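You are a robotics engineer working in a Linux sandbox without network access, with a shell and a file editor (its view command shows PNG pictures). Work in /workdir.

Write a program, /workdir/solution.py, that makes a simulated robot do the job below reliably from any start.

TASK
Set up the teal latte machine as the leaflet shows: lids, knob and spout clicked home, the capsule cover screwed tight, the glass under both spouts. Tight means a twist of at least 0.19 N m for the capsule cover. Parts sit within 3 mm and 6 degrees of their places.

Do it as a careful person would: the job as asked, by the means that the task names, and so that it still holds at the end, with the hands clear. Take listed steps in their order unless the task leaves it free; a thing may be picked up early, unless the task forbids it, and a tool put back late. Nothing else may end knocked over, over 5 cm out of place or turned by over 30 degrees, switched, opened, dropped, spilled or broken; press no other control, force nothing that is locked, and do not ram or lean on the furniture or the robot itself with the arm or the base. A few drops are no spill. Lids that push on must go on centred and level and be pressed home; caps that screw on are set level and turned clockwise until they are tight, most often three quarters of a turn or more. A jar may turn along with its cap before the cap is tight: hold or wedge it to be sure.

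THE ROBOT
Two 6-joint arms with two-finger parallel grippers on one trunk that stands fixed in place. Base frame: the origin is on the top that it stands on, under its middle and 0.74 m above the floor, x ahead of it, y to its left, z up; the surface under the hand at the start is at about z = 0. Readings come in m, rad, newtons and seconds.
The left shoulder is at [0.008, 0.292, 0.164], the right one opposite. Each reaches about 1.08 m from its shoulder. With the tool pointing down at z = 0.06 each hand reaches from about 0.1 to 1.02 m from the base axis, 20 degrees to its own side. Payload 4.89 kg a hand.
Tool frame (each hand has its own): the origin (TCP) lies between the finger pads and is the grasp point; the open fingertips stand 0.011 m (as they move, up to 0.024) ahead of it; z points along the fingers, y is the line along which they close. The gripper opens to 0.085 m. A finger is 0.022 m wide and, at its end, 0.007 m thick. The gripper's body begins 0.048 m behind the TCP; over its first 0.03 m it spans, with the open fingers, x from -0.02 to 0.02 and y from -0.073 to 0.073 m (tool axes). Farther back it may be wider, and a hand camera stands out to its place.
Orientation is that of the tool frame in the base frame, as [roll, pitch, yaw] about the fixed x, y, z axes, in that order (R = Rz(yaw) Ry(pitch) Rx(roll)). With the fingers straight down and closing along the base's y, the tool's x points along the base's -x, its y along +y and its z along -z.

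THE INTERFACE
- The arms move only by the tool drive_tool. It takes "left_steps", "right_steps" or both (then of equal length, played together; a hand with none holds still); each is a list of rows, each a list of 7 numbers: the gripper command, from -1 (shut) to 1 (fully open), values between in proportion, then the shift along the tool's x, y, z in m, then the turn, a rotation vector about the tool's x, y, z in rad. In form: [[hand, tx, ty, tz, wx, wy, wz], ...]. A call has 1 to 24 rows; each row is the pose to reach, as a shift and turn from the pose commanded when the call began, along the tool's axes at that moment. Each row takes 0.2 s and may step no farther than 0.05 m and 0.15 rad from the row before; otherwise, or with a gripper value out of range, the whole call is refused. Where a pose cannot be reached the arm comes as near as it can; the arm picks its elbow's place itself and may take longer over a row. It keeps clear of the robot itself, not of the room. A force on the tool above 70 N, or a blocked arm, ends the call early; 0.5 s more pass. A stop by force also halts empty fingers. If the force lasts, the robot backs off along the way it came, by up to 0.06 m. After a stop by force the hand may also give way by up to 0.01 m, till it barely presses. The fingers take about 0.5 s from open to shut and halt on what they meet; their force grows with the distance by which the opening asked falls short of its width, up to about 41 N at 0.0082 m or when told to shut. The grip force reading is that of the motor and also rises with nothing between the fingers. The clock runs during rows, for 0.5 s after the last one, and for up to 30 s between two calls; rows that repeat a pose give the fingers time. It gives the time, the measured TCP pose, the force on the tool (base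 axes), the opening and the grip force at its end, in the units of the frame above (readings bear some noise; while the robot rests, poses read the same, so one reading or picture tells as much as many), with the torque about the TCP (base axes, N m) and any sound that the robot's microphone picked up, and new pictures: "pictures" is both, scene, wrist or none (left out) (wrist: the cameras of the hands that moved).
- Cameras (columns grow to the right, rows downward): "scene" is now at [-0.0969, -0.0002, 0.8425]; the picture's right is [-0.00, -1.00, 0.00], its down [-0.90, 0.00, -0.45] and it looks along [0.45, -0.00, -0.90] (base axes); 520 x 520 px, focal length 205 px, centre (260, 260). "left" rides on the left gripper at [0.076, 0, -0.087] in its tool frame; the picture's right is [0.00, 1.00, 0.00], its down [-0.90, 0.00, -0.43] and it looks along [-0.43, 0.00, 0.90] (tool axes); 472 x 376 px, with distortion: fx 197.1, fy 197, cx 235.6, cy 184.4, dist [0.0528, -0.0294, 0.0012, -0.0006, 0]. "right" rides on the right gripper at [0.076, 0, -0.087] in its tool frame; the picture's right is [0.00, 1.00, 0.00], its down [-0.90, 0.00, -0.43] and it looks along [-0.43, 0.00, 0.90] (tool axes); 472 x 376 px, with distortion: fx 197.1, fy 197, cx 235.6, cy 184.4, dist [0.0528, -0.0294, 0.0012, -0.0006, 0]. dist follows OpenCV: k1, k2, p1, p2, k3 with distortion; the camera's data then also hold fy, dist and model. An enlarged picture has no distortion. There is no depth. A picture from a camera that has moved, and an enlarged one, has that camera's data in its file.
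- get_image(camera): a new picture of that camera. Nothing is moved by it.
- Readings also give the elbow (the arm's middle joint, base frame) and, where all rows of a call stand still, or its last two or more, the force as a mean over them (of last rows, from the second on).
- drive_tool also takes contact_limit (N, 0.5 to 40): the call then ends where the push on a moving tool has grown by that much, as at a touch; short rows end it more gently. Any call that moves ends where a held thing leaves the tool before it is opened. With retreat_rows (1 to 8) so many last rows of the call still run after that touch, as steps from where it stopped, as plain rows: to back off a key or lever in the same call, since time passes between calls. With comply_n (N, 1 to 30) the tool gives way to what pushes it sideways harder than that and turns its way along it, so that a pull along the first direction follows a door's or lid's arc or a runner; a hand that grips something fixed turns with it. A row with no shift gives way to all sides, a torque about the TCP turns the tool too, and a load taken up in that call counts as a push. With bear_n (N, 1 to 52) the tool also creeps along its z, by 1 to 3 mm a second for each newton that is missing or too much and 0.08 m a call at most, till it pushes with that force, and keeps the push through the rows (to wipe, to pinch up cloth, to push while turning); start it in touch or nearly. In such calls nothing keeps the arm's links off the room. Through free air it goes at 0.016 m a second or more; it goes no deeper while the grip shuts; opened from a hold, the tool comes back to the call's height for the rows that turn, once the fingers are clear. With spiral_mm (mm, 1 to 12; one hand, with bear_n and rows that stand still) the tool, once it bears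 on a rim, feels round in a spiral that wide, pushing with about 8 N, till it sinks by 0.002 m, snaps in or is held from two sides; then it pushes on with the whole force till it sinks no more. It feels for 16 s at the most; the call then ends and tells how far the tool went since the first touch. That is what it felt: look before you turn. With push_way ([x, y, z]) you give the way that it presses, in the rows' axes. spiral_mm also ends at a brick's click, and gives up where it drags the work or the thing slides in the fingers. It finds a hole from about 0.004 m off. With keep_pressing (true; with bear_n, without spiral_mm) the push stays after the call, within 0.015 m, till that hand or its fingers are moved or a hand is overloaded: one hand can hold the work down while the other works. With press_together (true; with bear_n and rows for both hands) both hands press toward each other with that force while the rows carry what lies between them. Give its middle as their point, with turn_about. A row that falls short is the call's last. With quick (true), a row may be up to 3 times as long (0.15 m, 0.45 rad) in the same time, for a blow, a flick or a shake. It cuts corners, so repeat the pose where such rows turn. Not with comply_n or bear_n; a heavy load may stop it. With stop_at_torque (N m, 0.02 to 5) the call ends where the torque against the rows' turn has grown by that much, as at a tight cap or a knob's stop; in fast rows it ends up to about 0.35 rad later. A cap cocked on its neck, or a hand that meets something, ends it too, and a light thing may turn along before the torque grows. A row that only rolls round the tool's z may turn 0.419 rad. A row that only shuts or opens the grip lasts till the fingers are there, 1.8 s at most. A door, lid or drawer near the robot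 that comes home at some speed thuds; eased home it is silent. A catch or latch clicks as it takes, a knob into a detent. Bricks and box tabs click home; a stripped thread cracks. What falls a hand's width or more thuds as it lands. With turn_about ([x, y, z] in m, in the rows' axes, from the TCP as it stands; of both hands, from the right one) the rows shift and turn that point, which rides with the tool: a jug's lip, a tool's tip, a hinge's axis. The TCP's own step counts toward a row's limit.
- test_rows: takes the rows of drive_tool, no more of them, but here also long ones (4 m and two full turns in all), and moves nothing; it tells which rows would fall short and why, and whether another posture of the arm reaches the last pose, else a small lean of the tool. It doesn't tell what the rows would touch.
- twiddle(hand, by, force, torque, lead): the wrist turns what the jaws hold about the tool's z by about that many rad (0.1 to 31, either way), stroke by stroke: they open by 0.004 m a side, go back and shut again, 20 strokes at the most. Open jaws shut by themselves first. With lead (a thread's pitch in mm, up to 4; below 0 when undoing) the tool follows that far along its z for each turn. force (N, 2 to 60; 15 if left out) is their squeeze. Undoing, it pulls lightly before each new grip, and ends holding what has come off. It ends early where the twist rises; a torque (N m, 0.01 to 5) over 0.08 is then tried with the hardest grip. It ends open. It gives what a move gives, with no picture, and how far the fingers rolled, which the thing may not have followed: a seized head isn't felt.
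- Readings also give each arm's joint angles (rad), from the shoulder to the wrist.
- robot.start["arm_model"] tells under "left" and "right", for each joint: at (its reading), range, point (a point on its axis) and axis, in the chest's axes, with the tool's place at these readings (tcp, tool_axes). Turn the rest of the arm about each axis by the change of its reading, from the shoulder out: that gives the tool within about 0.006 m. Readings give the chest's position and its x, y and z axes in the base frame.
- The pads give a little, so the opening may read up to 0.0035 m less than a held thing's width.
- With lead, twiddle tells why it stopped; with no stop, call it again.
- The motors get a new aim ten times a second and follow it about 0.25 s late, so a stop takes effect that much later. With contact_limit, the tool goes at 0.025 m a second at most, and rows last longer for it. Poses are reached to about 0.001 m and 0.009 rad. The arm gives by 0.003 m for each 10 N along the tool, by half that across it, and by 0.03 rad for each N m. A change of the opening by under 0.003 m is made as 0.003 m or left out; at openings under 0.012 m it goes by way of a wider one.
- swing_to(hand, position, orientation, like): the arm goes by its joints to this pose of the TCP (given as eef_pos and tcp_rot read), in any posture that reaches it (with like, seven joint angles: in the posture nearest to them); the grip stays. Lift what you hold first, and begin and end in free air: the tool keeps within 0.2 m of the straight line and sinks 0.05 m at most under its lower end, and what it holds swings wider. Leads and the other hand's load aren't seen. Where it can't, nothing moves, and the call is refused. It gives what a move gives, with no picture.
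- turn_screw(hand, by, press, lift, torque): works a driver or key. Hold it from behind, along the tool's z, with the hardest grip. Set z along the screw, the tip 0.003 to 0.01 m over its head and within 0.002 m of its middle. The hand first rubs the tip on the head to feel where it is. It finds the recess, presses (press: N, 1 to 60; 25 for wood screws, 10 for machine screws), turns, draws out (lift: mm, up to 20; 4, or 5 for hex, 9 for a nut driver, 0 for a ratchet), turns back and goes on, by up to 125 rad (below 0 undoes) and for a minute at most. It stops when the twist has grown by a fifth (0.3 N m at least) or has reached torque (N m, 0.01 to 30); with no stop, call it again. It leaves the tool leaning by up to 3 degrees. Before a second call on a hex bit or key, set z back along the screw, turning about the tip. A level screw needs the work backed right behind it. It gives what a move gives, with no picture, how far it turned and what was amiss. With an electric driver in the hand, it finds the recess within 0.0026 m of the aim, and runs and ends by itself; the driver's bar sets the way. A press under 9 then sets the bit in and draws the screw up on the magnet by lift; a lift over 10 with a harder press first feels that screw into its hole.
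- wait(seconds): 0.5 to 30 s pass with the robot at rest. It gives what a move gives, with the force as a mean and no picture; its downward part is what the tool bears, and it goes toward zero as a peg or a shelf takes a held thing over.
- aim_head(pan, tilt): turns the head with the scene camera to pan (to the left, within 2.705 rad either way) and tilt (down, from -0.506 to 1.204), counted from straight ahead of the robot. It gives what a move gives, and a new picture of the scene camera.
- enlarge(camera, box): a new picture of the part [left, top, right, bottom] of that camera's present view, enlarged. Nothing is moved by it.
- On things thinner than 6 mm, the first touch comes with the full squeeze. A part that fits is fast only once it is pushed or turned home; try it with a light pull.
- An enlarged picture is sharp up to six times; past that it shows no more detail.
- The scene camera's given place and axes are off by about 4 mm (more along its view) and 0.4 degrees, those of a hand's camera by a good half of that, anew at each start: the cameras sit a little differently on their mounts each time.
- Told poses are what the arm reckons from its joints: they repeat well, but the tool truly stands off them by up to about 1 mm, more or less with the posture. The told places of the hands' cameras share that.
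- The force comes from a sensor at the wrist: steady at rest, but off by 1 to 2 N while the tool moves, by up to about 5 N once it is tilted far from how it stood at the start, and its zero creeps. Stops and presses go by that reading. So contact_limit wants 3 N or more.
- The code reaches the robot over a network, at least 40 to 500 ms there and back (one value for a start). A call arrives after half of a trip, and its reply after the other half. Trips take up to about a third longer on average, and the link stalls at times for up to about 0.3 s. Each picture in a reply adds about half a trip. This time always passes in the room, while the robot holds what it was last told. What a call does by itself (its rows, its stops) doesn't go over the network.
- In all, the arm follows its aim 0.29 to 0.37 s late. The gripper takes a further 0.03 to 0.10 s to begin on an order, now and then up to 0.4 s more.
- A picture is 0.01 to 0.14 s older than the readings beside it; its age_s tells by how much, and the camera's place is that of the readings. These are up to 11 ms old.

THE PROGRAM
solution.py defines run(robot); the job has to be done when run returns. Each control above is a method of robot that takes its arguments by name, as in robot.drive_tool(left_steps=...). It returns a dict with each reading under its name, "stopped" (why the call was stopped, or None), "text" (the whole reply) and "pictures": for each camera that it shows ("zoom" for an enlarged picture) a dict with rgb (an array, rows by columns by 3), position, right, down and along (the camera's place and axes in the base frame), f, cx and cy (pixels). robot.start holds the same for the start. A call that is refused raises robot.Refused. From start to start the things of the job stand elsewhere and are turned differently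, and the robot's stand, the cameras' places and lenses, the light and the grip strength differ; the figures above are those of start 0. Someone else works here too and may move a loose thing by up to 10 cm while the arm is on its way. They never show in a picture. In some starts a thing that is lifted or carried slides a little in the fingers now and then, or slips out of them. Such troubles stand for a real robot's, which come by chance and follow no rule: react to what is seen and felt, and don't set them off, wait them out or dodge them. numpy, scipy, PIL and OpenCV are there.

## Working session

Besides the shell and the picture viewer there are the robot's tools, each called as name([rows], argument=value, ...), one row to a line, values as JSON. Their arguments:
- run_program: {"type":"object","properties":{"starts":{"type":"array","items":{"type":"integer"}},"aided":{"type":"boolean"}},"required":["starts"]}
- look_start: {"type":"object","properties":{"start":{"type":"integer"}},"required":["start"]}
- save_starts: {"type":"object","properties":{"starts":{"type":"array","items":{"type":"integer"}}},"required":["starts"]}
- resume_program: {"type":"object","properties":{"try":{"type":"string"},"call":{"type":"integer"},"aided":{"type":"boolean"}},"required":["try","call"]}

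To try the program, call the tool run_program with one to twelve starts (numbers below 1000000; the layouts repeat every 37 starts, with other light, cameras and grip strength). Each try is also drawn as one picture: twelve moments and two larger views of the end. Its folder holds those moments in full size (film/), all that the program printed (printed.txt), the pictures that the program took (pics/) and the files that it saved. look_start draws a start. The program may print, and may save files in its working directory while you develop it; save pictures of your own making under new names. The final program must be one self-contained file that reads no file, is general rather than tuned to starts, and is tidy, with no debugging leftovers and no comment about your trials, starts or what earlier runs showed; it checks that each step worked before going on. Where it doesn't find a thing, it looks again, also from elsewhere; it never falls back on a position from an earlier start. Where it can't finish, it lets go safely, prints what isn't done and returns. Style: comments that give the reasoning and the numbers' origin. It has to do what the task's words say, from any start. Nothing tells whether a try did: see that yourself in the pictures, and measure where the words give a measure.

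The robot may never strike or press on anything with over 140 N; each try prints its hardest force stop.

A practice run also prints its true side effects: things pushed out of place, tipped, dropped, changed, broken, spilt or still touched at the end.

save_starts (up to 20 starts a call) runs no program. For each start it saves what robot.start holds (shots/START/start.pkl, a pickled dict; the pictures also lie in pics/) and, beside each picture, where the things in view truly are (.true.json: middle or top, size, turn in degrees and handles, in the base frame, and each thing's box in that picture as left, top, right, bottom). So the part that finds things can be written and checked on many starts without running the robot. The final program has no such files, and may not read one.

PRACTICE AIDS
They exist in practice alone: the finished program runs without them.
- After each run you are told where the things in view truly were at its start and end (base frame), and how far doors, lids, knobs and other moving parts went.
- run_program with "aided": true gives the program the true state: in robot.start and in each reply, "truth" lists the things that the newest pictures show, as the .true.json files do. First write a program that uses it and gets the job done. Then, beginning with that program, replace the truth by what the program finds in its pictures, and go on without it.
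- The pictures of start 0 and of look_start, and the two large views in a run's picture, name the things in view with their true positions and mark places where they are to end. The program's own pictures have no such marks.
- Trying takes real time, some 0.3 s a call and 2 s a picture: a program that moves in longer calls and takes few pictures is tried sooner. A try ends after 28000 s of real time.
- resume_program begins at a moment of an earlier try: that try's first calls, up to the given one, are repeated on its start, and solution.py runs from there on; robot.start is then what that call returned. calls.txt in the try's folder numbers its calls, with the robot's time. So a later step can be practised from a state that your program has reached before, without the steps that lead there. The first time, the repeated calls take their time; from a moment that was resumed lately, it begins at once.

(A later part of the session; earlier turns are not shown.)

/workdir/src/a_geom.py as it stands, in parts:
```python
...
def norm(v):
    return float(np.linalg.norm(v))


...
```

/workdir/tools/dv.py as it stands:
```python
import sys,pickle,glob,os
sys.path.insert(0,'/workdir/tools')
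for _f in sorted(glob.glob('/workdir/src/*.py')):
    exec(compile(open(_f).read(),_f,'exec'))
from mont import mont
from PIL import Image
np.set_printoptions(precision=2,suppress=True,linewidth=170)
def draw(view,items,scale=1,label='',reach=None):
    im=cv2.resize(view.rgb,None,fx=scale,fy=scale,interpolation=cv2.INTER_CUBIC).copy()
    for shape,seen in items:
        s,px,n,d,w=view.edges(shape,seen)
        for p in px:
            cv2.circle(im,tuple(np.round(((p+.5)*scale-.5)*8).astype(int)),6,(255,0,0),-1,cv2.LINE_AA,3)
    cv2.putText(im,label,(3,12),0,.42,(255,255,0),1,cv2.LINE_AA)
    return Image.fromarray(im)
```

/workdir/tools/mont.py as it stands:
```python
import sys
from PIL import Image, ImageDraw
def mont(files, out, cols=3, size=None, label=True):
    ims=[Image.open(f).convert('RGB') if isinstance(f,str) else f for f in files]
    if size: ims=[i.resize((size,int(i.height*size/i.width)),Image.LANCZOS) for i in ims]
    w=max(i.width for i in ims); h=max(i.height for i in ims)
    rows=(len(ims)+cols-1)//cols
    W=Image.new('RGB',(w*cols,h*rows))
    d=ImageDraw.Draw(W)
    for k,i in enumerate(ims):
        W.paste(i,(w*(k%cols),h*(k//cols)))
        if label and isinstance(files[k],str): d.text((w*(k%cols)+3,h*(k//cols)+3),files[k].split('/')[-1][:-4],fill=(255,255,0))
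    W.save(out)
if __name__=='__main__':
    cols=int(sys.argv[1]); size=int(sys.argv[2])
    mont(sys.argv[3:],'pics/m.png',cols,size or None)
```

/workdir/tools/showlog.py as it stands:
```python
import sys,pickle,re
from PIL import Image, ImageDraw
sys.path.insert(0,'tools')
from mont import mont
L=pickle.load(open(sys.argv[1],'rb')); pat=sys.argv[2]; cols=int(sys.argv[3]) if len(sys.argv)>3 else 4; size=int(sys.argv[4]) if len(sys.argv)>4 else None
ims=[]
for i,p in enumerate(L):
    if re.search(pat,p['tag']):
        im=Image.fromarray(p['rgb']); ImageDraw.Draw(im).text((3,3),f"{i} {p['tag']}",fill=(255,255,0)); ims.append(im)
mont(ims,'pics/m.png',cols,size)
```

View /workdir/pics/m.png

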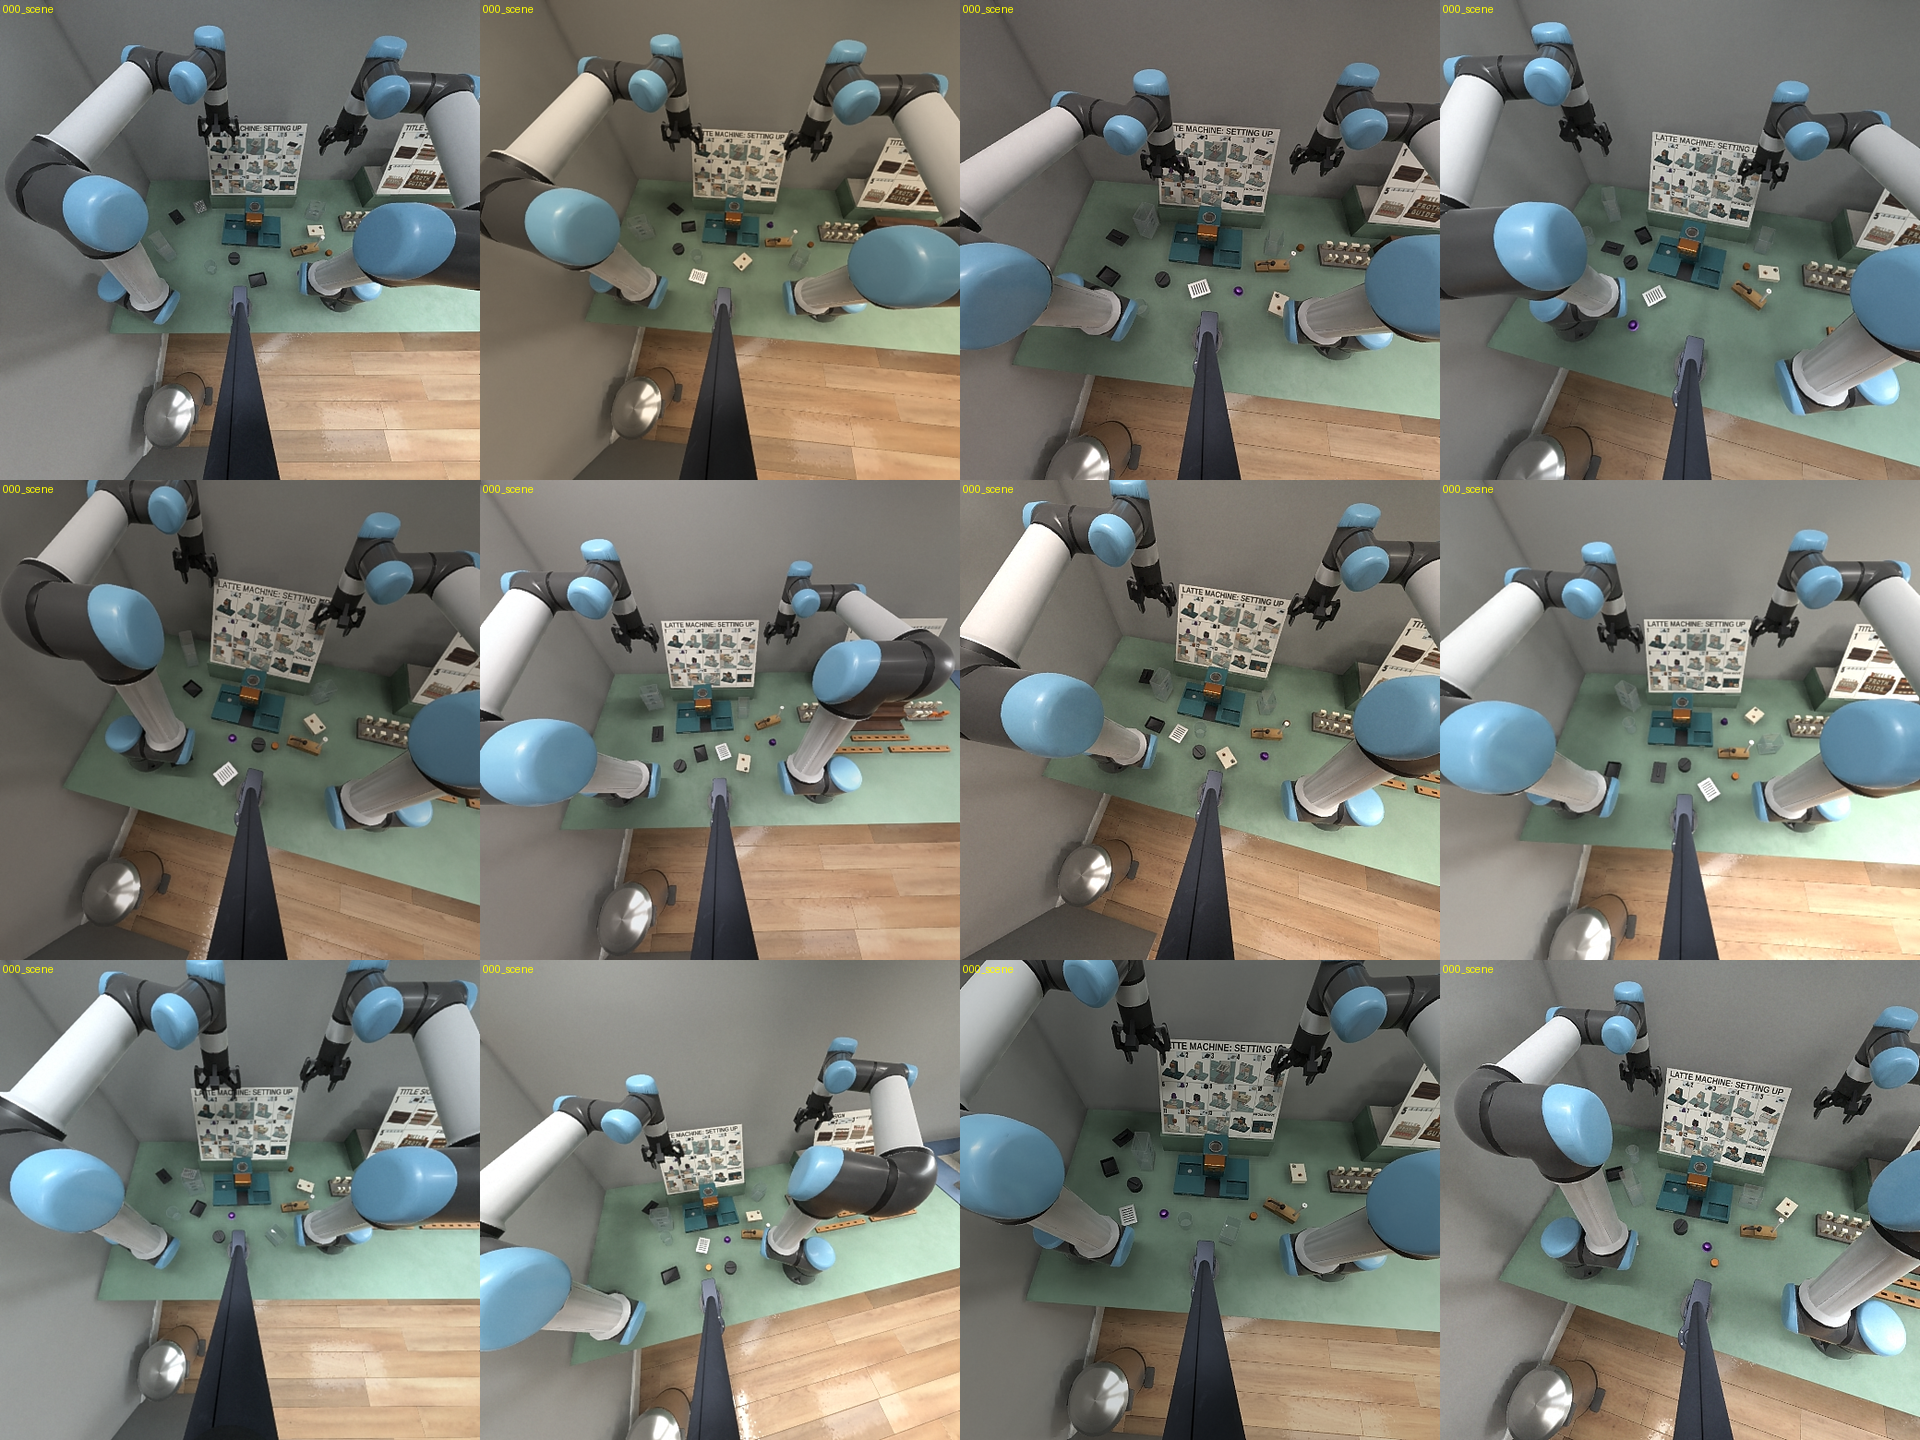

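```bash
cd /workdir && python3 tools/showlog.py runs/003_start5/log.pkl . 4 472; cat dev/m1.py dev/m2.py; cat tools/dims.py
```

```text
exec(open('/workdir/tools/dv.py').read())
L=pickle.load(open('runs/003_start5/log.pkl','rb'))
mount=np.zeros(6)
def fingers(p):
    T=np.eye(4); T[:3,3]=p['pose'][0]; T[:3,:3]=p['pose'][1]
    s=Shape()
    for sg in(-1,1): s.box(12,20,-60,12,(0,sg*61),edges=False)
    return s,T
occ=Shape().box(38.5,45,25,175,(1,42),edges=False).box(34.5,21,130,172,(1,-22),edges=False).drum(23,[(175,0),(183,0)],(1,27),edges=False)
pieces={
 'base':(Shape().mark(143,85,0,25),(0,0,25)),
 'foot':(Shape().line([(-143,-85),(-30,-85)],0).line([(30,-85),(143,-85)],0),(0,-85,0)),
 'milk':(Shape().mark(39,28.5,0,25,(95,-44)),(95,-44,25)),
 'water':(Shape().mark(44,28.5,0,25,(-93,22)),(-93,22,25)),
 'bay':(Shape().line([(-29,-85),(-29,-10)],25).line([(29,-85),(29,-10)],25),(0,-48,25)),
 'disc':(Shape().ring(7,11,(-93,22),1),(-93,22,11)),
 'rimo':(Shape().ring(22.5,183,(1,27),1),(1,27,183)),
 'rimi':(Shape().ring(20.5,183,(1,27),-1),(1,27,183)),
 'head':(Shape().mark(34.5,21,2,172,(1,-22)),(1,-22,172)),
}
V=[View(p,mount) for p in L if p['tag']=='machine' and p['kind']=='zoom']
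PL=[p for p in L if p['tag']=='machine' and p['kind']=='zoom']
M0=standing(.407,.072,-87*DEG)
for v,p in zip(V,PL): v.screens=[fingers(p),(occ,M0)]
low=[pieces[k][0] for k in ('base','milk','water','bay','disc','foot')]
def terms_for(scr):
    T=[]
    for v in V:
        for k,(s,c) in pieces.items():
            T.append((v,s,k,c))
    return T
import copy
V2=[copy.copy(v) for v in V]
for v in V2: v.screens=v.screens[:1]
def mk(free):
    T=[]
    for v,v2 in zip(V,V2):
        for i,(k,(s,c)) in enumerate(pieces.items()):
            def seen(x,v=v,i=i,c=np.array(c)*MM):
                A=np.eye(4)
                if free:
                    q=x[9+5*i:14+5*i]; A=shift(*(c+q[:3]))@np.diag([1+q[3],1+q[4],1,1])@shift(*-c)
                return inv(v.told@nudge(x[3:9]))@standing(*x[:3])@A
            T.append((v if s in low else v2,s,seen))
    return T
x0=np.r_[.407,.072,-87*DEG,np.zeros(6)]; sp=np.r_[.002,.002,.01,[.003]*3,[.005]*3]
x,q,e=fit(mk(False),x0,sp,(5,4,3,2,1.5))
print(x[:2]*1e3,x[2]/DEG,x[3:6]*1e3,x[6:9]/DEG,q)
n=len(pieces); sp2=np.r_[sp,np.tile([.003,.003,.003,.05,.05],n)]
sp2[9:11]=1e-6; sp2[12:14]=1e-6; sp2[9+5+2]=1e-6; sp2[9+5+1]=1e-6; sp2[9+5*6+2]=1e-6
x,q,e=fit(mk(True),np.r_[x,np.zeros(5*n)],sp2,(3,2,1.5,1,.7,.7))
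print(x[:2]*1e3,x[2]/DEG,x[3:6]*1e3,x[6:9]/DEG,q)
for i,(k,(s,c)) in enumerate(pieces.items()):
    qq=x[9+5*i:14+5*i]; half=np.ptp(s.samples[:,:2],axis=0)/2*1e3
    print(k,np.array(c)+qq[:3]*1e3,'half',half*(1+qq[3:]),'err',e[9+5*i:12+5*i]*1e3)
T=mk(True); n=len(pieces)
ims=[]
for j in (0,1,8,9,20,22):
    v=V[j]; im=draw(v,[],1.3,str(j)); a=np.array(im)
    for vv,s,seen in T[j*n:(j+1)*n]:
        for p in vv.edges(s,seen(x))[1]: cv2.circle(a,tuple(np.round(((p+.5)*1.3-.5)*8).astype(int)),6,(255,0,0),-1,cv2.LINE_AA,3)
    ims.append(Image.fromarray(a))
mont(ims,'pics/m.png',3)
exec(open('/workdir/tools/dv.py').read()); exec(open('/workdir/tools/dims.py').read())
L=pickle.load(open('runs/003_start5/log.pkl','rb'))
PL=[p for p in L if p['tag']=='machine' and p['kind']=='zoom']
mount=np.array([-.22e-3,-.74e-3,2e-3,-.2*DEG,-.11*DEG,-.21*DEG])
fing=Shape()
for sg in(-1,1): fing.box(12,20,-60,12,(0,sg*61),edges=False)
V=[View(p,mount,[(fing,toolT(p))]) for p in PL]
occ=Shape().box(40,42,28,175,(3,38),edges=False).box(35,21,130,174,(3,-23.5),edges=False).drum(23,[(175,0),(183,0)],(3,25),edges=False)
def walls(a,b,c,z0,z1):
    s=Shape()
    for sx,sy in((1,0),(-1,0),(0,1),(0,-1)):
        s.box(4 if sx else a+8,4 if sy else b+8,z0,z1,(c[0]+sx*(a+5),c[1]+sy*(b+5)),edges=False)
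    return s
sieve=Shape()
for i in range(-2,3):
    for j in range(-2,3): sieve.mark(1.4,1.4,0,175,(3+5*i,25+5*j),-1)
P={
 'base':(Shape().line([(32,-85),(143,-85),(143,85),(-143,85),(-143,-85),(-26,-85)],28),(0,0,28),[occ]),
 'foot':(Shape().line([(-143,-85),(-30,-85)],3).line([(35,-85),(143,-85)],3),(0,-85,3),[occ,Shape().box(143,85,3,28,edges=False)]),
 'milk':(Shape().mark(38.5,28,0,28,(95,-45)),(95,-45,28),[occ]),
 'milkfl':(Shape().mark(38.5,28,0,12,(95,-45)),(95,-45,12),[occ,walls(38.5,28,(95,-45),12,28)]),
 'water':(Shape().mark(43.5,28,0,28,(-91,20)),(-91,20,28),[occ]),
 'waterfl':(Shape().mark(43.5,28,0,12,(-91,20)),(-91,20,12),[occ,walls(43.5,28,(-91,20),12,28)]),
 'bay':(Shape().line([(-26,-85),(-26,-10)],28).line([(32,-85),(32,-10)],28),(3,-48,28),[occ]),
 'bayback':(Shape().line([(-26,-9),(32,-9)],28),(3,-9,28),[occ]),
 'bayfl':(Shape().line([(-26,-85),(32,-85)],4),(3,-85,4),[occ]),
 'bayflb':(Shape().line([(-26,-9),(32,-9)],4),(3,-9,4),[occ]),
 'disc':(Shape().ring(8,12.5,(-91,20),1),(-91,20,12.5),[occ]),
 'rimo':(Shape().ring(22.5,183,(3,25),1),(3,25,183),[]),
 'rimi':(Shape().ring(20.5,183,(3,25),-1),(3,25,183),[]),
 'sieve':(sieve,(3,25,175),[]),
 'head':(Shape().body(35,21,3,[(132,0),(172,0),(173.5,.6),(174.5,2)],(3,-24),sharp_above=100),(3,-24,174),[]),
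 'tower':(Shape().body(40,42,5,[(30,0),(172,0),(174,.8),(175,2.5)],(3,38),sharp_above=100),(3,38,175),[Shape().box(35,21,130,174,(3,-23.5),edges=False)]),
}
def pose_of(x,j,world):
    return standing(*x[:3]) if world else inv(V[j].told@nudge(x[3:9]))@standing(*x[:3])
x0=np.r_[.4078,.0727,-86.8*DEG,mount]; sp=np.r_[.002,.002,.01,[.003]*3,[.005]*3]
x,q,_=dimfit(V,P,pose_of,x0,sp,{'base':'xy','foot':'xyab','rimo':'z','bay':'yb','bayback':'xzab','bayfl':'xyab','bayflb':'xab'},(2.5,2,1.5,1,.7,.7),(1,2,9,12,21,23))
print(x[:2]*1e3,x[2]/DEG,x[3:6]*1e3,x[6:9]/DEG,q)
import copy
def dimfit(views,pieces,pose_of,x0,sp,fixed={},reaches=(2,1.5,1,.7,.7),show=(),cols=3,scale=1.3,out='pics/m.png'):
    """pieces: name->(shape,centre,screens fn)"""
    n=len(pieces); k0=len(x0); T=[]
    for j,v in enumerate(views):
        for i,(k,(s,c,scr)) in enumerate(pieces.items()):
            vv=copy.copy(v); vv.screens=v.screens+[(o,pose_of(np.array(x0),j,True)) for o in scr]
            def seen(x,j=j,i=i,c=np.array(c)*MM):
                q=x[k0+5*i:k0+5+5*i]
                return pose_of(x,j,False)@shift(*(c+q[:3]))@np.diag([1+q[3],1+q[4],1,1])@shift(*-c)
            T.append((vv,s,seen))
    sp2=np.r_[sp,np.tile([.002,.002,.002,.05,.05],n)]
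    for i,k in enumerate(pieces):
        for a in fixed.get(k,''): sp2[k0+5*i+'xyzab'.index(a)]=1e-6
    x,q,e=fit(T,np.r_[x0,np.zeros(5*n)],sp2,reaches)
    for i,(k,(s,c,_)) in enumerate(pieces.items()):
        qq=x[k0+5*i:k0+5+5*i]; half=np.ptp(s.samples[:,:2],axis=0)/2*1e3
        ms=[match(vv,ss,se(x),.7e-3) for vv,ss,se in T[i::n]]; ms=[m for m in ms if m]
        w=sum((m['weight']*np.exp(-(m['offset']*m['metres']/.5e-3)**2)).sum() for m in ms)/max(1e-9,sum(m['full'].sum() for m in ms))
        print(f'{k:10s}',np.array(c)+qq[:3]*1e3,'half',half*(1+qq[3:]),'err',e[k0+5*i:k0+3+5*i]*1e3,'met %.2f'%w)
    ims=[]
    for j in show:
        a=np.array(draw(views[j],[],scale,str(j)))
        for vv,s,seen in T[j*n:(j+1)*n]:
            for p in vv.edges(s,seen(x))[1]: cv2.circle(a,tuple(np.round(((p+.5)*scale-.5)*8).astype(int)),6,(255,0,0),-1,cv2.LINE_AA,3)
        ims.append(Image.fromarray(a))
    if ims and out: mont(ims,out,cols)
    return x[:k0],q,ims
def toolT(p):
    T=np.eye(4); T[:3,3]=p['pose'][0]; T[:3,:3]=p['pose'][1]; return T
```

View /workdir/pics/m.png

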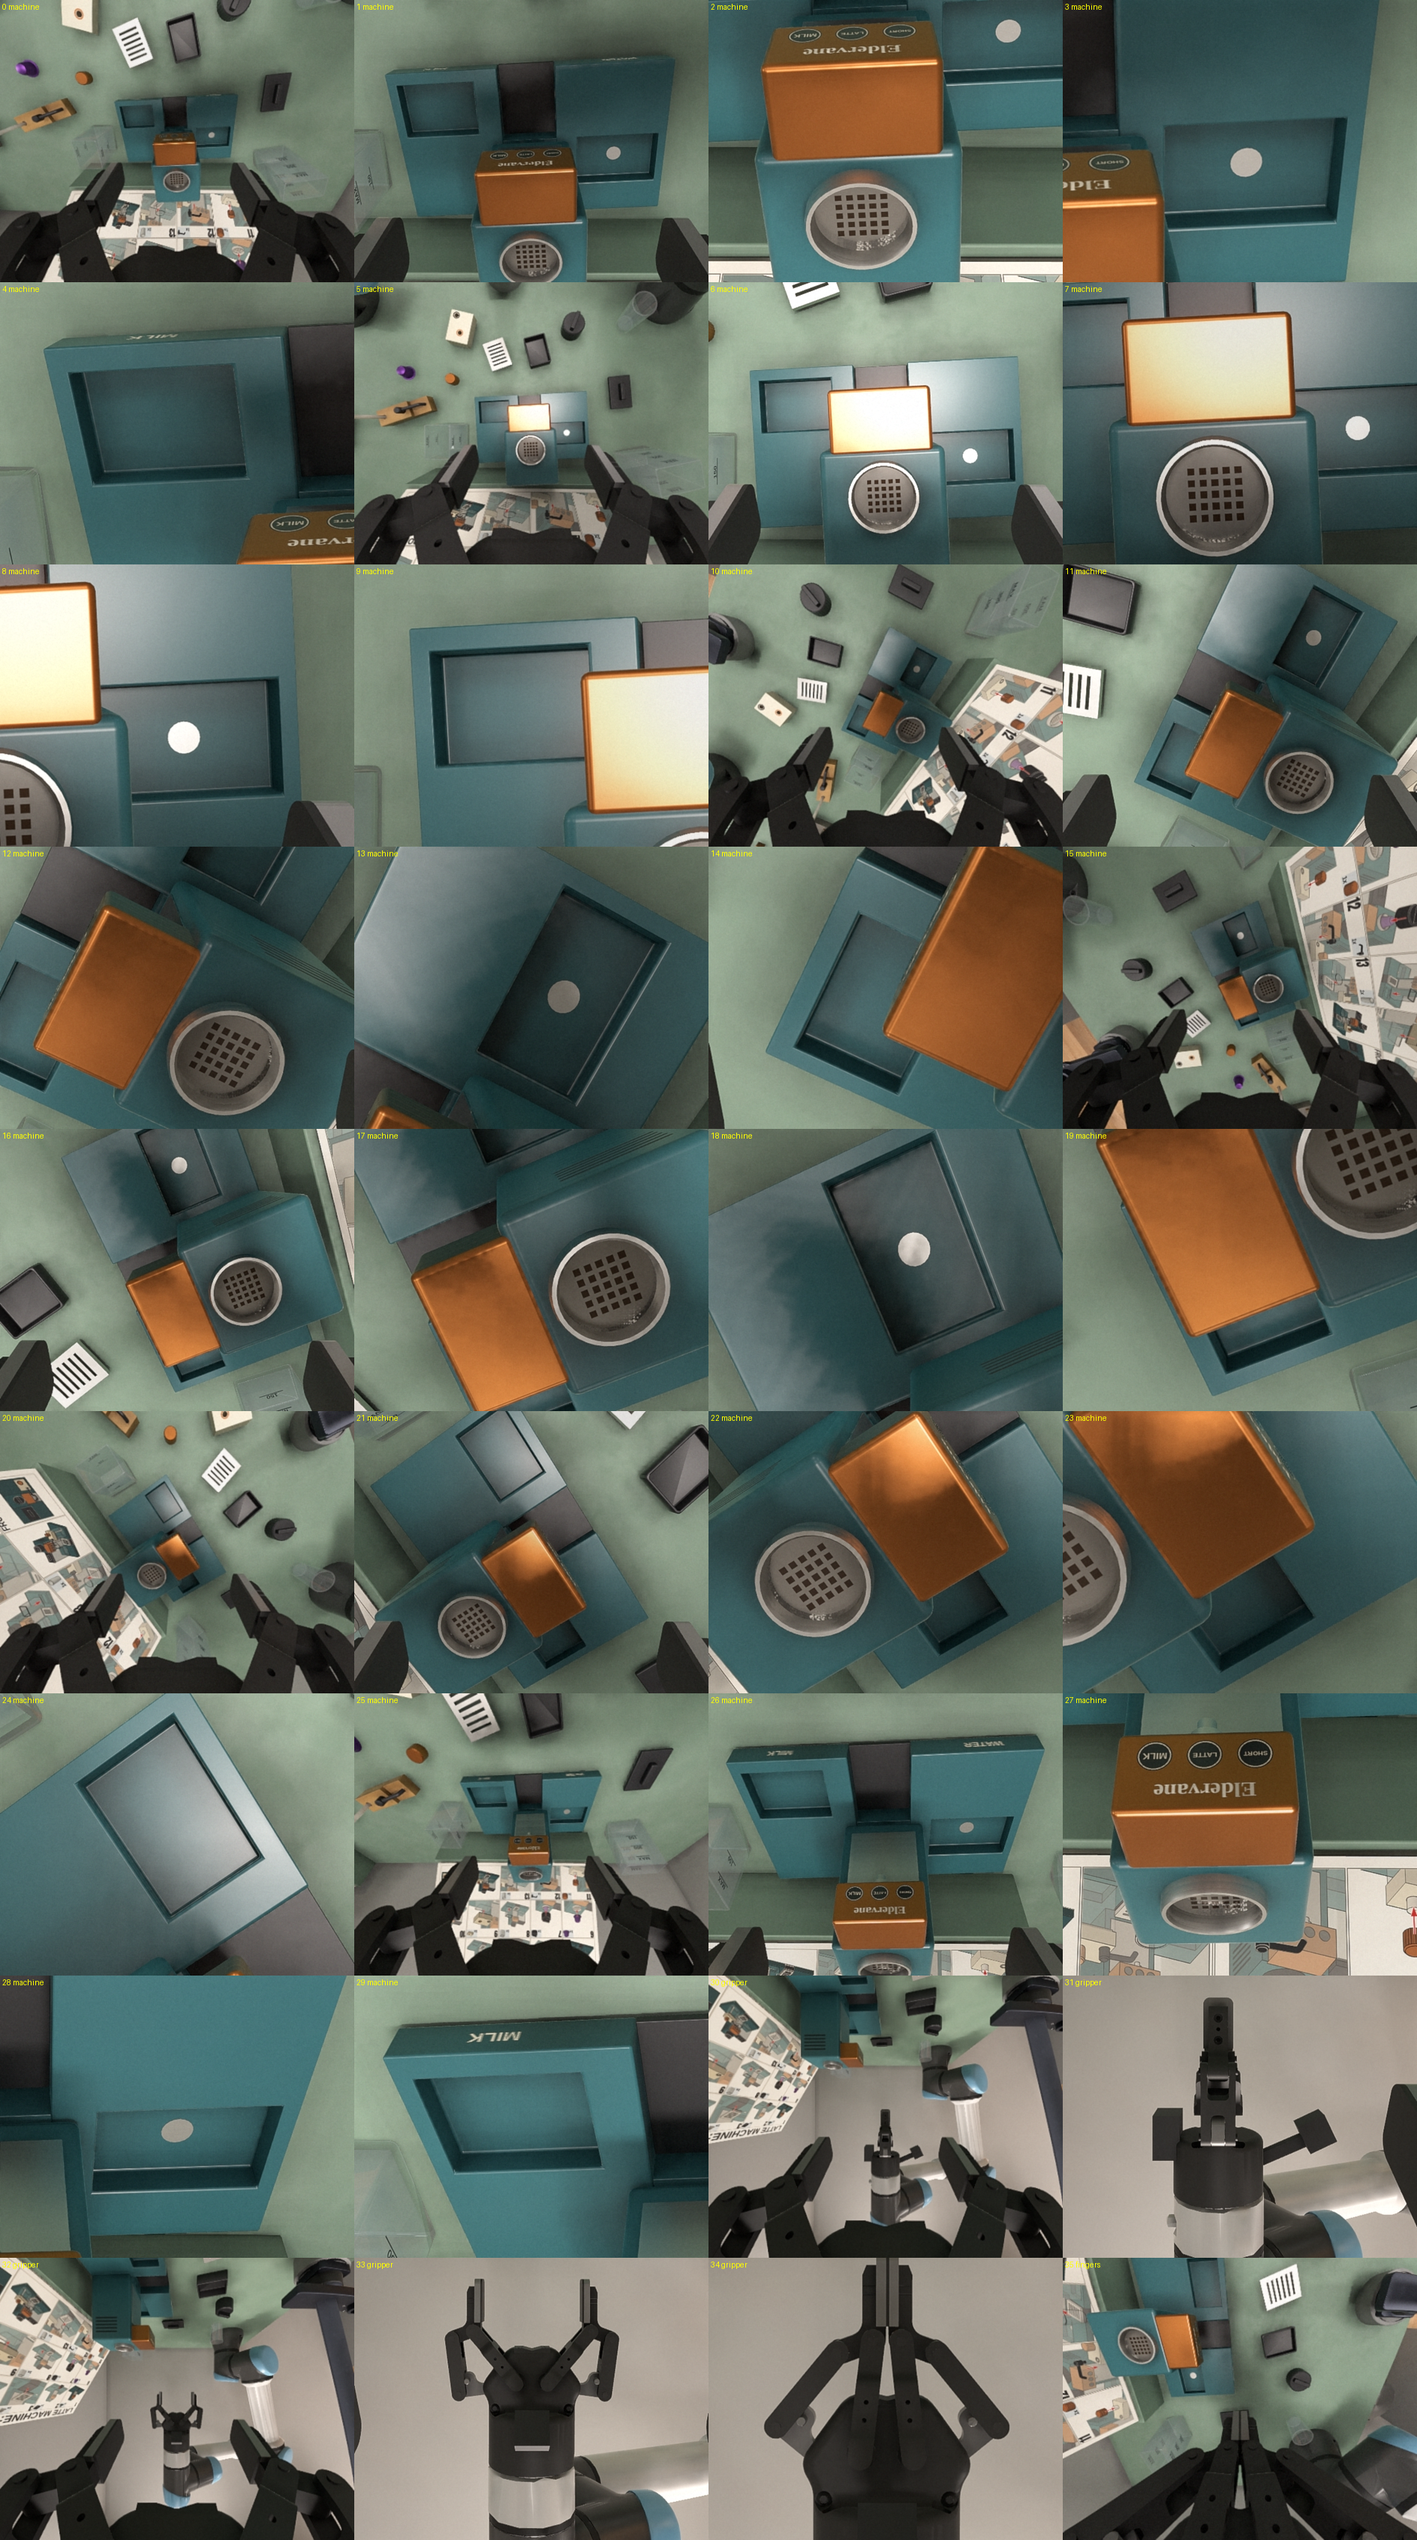

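```bash
cd /workdir && cat > tools/layouts.py <<'E'
import json,glob,numpy as np
def layout(i):
    T={}
    for f in glob.glob(f'/workdir/shots/{i}/pics/*.true.json'):
        d=json.load(open(f)); d=d if isinstance(d,list) else d.get('things',d.get('truth'))
        for t in d: T[t['name']]=t
    return T
E
head -c 900 shots/0/pics/000_scene.true.json; echo; python3 - <<'E'
import sys; sys.path.insert(0,'/workdir/tools')
from layouts import *
names=['teal latte machine','small drip tray','drip grid','tall water tank','water tank lid','purple coffee capsule','capsule cover','short milk container','frothing lid','froth knob','drying block','suction tube','milk spout','latte glass']
for n in names:
    print(n)
    o=[];o2=[]
    for i in range(12):
        T=layout(i); t=T.get(n); m=T['teal latte machine']
        if not t: o.append('      --      '); o2.append('     --     '); continue
        c=np.array(t['centre'][:2]); d=min(np.linalg.norm(c-[.06,s*.42]) for s in(1,-1))
        a=np.radians(m['yaw']); R=np.array([[np.cos(a),np.sin(a)],[-np.sin(a),np.cos(a)]]); uv=R@(c-m['centre'][:2])*1e3
        o.append('%4d,%4d,%4d'%(*uv,(t['yaw']-m['yaw']+180)%360-180)); o2.append('%14d'%(d*1e3))
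    print('  ','|'.join(o)); print('  ','|'.join(o2))
E
```

```text
{"time_s": 0.0, "things": [{"name": "teal latte machine", "centre": [0.373, -0.061, 0.092], "size": [0.286, 0.17, 0.183], "yaw": -94.0, "tilt": 0, "foot_top_z": [0.0, 0.183], "box": [240, 213, 305, 269]}, {"name": "small drip tray", "centre": [0.122, -0.079, 0.012], "size": [0.056, 0.074, 0.024], "yaw": -168.0, "tilt": 0, "foot_top_z": [0.0, 0.024], "box": [269, 294, 290, 312]}, {"name": "drip grid", "centre": [0.526, 0.214, 0.007], "size": [0.056, 0.074, 0.014], "yaw": 114.0, "tilt": 0, "foot_top_z": [0.0, 0.014], "box": [209, 216, 225, 232]}, {"name": "tall water tank", "centre": [0.259, 0.342, 0.07], "size": [0.085, 0.054, 0.14], "yaw": -142.0, "tilt": 0, "foot_top_z": [0.0, 0.14], "box": [161, 249, 193, 284]}, {"name": "short milk container", "centre": [0.468, -0.384, 0.048], "size": [0.075, 0.054, 0.095], "yaw": 72.0, "tilt": 0, "foot_top_z": [0.0, 0.095], "box": [329, 217, 354, 239
teal latte machine
      0,   0,   0|   0,   0,   0|   0,   0,   0|   0,   0,   0|   0,   0,   0|   0,   0,   0|   0,   0,   0|   0,   0,   0|   0,   0,   0|   0,   0,   0|   0,   0,   0|   0,   0,   0
              476|           526|           486|           459|           441|           491|           475|           509|           473|           505|           502|           469
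small drip tray
     35,-249, -74|-225,   0, 104|-359,-177,  66|-220,  70,  45|-265,  36,  62| -23,-197,-168|-220,-164, -99|-270,-213, 177|-215, -94, -27|-227,-279, -78|-415,  11,  28|-361,  40, 120
              346|           399|           127|           412|           328|           366|           206|           164|           265|           271|           310|           370
drip grid
   -285, 133,-152|-133,-261,  79|  -7,-183, -64| -83,-176, -44| -22,-292, -36|  80,-194,  17|-108,-179, -16| 120,-266,-147|-274, 105,  75| -65,-168, -23|-298,-184,  23|      --      
              509|           307|           390|           280|           315|           430|           277|           331|           376|           460|           170|     --     
tall water tank
   -394,-141, -48|-434, -67,-154|-250,  51,-102|-393, 151, 119|-326, 198, 118|-260,  96,-171|-234,   5,-102|-255, 127, -30|-227,   9,  13|-243, -22,  -3|-266,  54, -89|-241, -47, 131
              213|           277|           377|           487|           483|           437|           355|           472|           323|           416|           386|           296
water tank lid
   -398,  60, -48|-319, 106, -35|-378,  -3, 159|-324, -24,  -1|-207,-271,-144|-235, -79, -87|-356,  80,  94| -82,-208, -93|-407,  96, -50|-323, 112,-131|-389, 161,  51|      --      
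              410|           463|           300|           305|           130|           280|           416|           332|           328|           500|           461|     --     
purple coffee capsule
         --      | 205,  55,  48| 139,-172,-167|-120,-294, 137| -34,-145,-143| 325,-161,  32| 266,-189, 151| 201,  52,-125| -52,-133,-148|  59,-161,-113|-169,-165, -40|  80,-192,  79
        --     |           436|           341|           201|           333|           257|           278|           450|           402|           355|           288|           437
capsule cover
    -77,-156,   2|-251,-136,-143|-149,-166,-117|-220, -71,-116|  73,-152,   9|-116,-252,-114|   0,-241, 146|  21,-175,  47|-112,-237, -63|  41,-301, 172|-296, -60, -25| -30,-141,  68
              425|           273|           268|           276|           430|           260|           349|           441|           331|           317|           270|           358
short milk container
    315, 117, 166| 321,-149,  66| 264,  26, -95| 282, 159,  85| 291, 129,  34| 200,  17,  87| 238,  42, 108| 377, -78,-173| 139,-247, -50| 296,  68,  33|  73,-224,-106| 211,  25,  -3
              409|           201|           371|           505|           466|           475|           461|           256|           257|           433|           346|           493
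frothing lid
    316,  15,-174|  66,-174,  49| 279,-209,-108| 315,  29,-172| 277, -12, 134| 167,-259,  74| 112,-239, 133| 343,  83,-136| 325,   2, -25| 226, -66, 178| 334,  41, -86| 355,  25,  58
              308|           378|           197|           375|           353|           325|           401|           422|           272|           321|           335|           424
froth knob
    370, -96,  68| 402, -45,  66| 383,  39,   8| 232,  41,  72| 137,-139,-170| 204,-135,  21| 343, -19,-109| 228,-211, 162| 272, 113,-155| -55,-280,  26| 162,-150,  27| 115,-247,-100
              191|           284|           337|           435|           393|           358|           354|           246|           393|           416|           285|           407
drying block
         --      | 237, -53,   5|      --      | 251, -77, -27| 246,-110,  -8| 318, -57,  16|      --      |      --      |      --      |      --      | 262,-119, -30|      --      
        --     |           325|     --     |           339|           310|           350|     --     |     --     |     --     |     --     |           224|     --     
suction tube
    298, -79,  15| 284, -50,   5| 308, -55,   7| 292, -98, -27| 292,-117,  -8| 363, -45,  16| 306, -87,   9| 273,-114,   1| 300,-103,   4| 241,-181, -16| 302,-141, -30| 300, -93,   6
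              223|           306|           278|           294|           269|           345|           316|           273|           183|           212|           181|           344
milk spout
    228, -98,  15| 213, -56,   5| 236, -64,   7| 228, -66, -27| 220,-108,  -8| 293, -64,  16| 234, -98,   9| 199,-115,   1| 228,-108,   4| 170,-160, -16| 239,-105, -30| 229,-101,   6
              242|           337|           316|           364|           333|           356|           358|           324|           226|           271|           249|           385
latte glass
   -175,-214,  66|-149,-176,-106|-196,-286,-178|-431, -17,  62|      --      |      --      | -17,-156,-170|-228, -13, 116|-315,-131,-125|-230,-112,  42| -82,-200, -90|-304, 136,  28
              311|           325|           184|           332|     --     |     --     |           366|           352|           161|           356|           356|           466
```

```bash
cd /workdir && python3 tools/showlog.py runs/004_start5/log.pkl 'tube|spout|knob' 6 320; python3 -c "
import pickle
s=pickle.load(open('shots/0/start.pkl','rb')); print(s['text']); import json; print(json.dumps(s['arm_model']['left'],default=lambda a:a.tolist()))"
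```

```text
time: 0.0
left_eef_pos: [0.5567, 0.0721, 0.3692]
left_tcp_rot: [-3.141, 0.0, -3.141]
left_contact_force: [0.0, 0.0, 0.0]
left_moment: [0.0, 0.0, 0.0]
left_gripper_width: 0.0851
left_finger_force: 0.0
left_joint angles: [0.389, 0.239, 0.0, 1.244, 1.484, 1.571, 0.387]
left_elbow: [0.1501, 0.3749, 0.5772]
right_eef_pos: [0.5105, -0.3538, 0.3639]
right_tcp_rot: [-3.14, 0.0, 3.142]
right_contact_force: [0.0, 0.0, 0.0]
right_moment: [0.0, 0.0, 0.0]
right_gripper_width: 0.0851
right_finger_force: 0.0
right_joint angles: [-0.154, -0.134, 0.0, 1.651, 1.518, 1.571, -0.154]
right_elbow: [0.0051, -0.4039, 0.585]
chest position: [-0.0, -0.0001, 0.164]
chest axes: [[1.0, 0.0004, 0.0], [-0.0004, 1.0, 0.0], [0.0, 0.0, 1.0]]
head pan, tilt: [-0.003, 1.108]
{"at": [0.38834, 0.23946, 0.0, 1.24372, 1.4837, 1.57115, 0.38834], "range": [[-2.96706, 2.96706], [-1.65806, 1.95477], [0.0, 0.0], [0.03491, 2.86234], [-1.15192, 4.76475], [-2.96706, 2.96706], [-3.05433, 3.05433]], "point": [[0.06, 0.42, 0.0], [0.0077, 0.2923, 0.0], [0.0077, 0.2923, 0.0], [0.1506, 0.3754, 0.4129], [0.512, 0.2275, 0.4472], [0.464, 0.1099, 0.4472], [0.5566, 0.0721, 0.3473]], "axis": [[0.0, 0.0, -1.0], [0.3787, 0.9255, 0.0], [0.0, 0.0, 0.0], [0.3787, 0.9255, 0.0], [-0.3787, -0.9255, 0.0], [0.9255, -0.3787, 0.0006], [-0.0007, -0.0002, 1.0]], "slides": [false, false, false, false, false, false, false], "tcp": [0.5567, 0.0721, 0.2052], "tool_axes": [[-1.0, 0.0001, -0.0007], [0.0001, 1.0, 0.0002], [0.0007, 0.0002, -1.0]]}
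```

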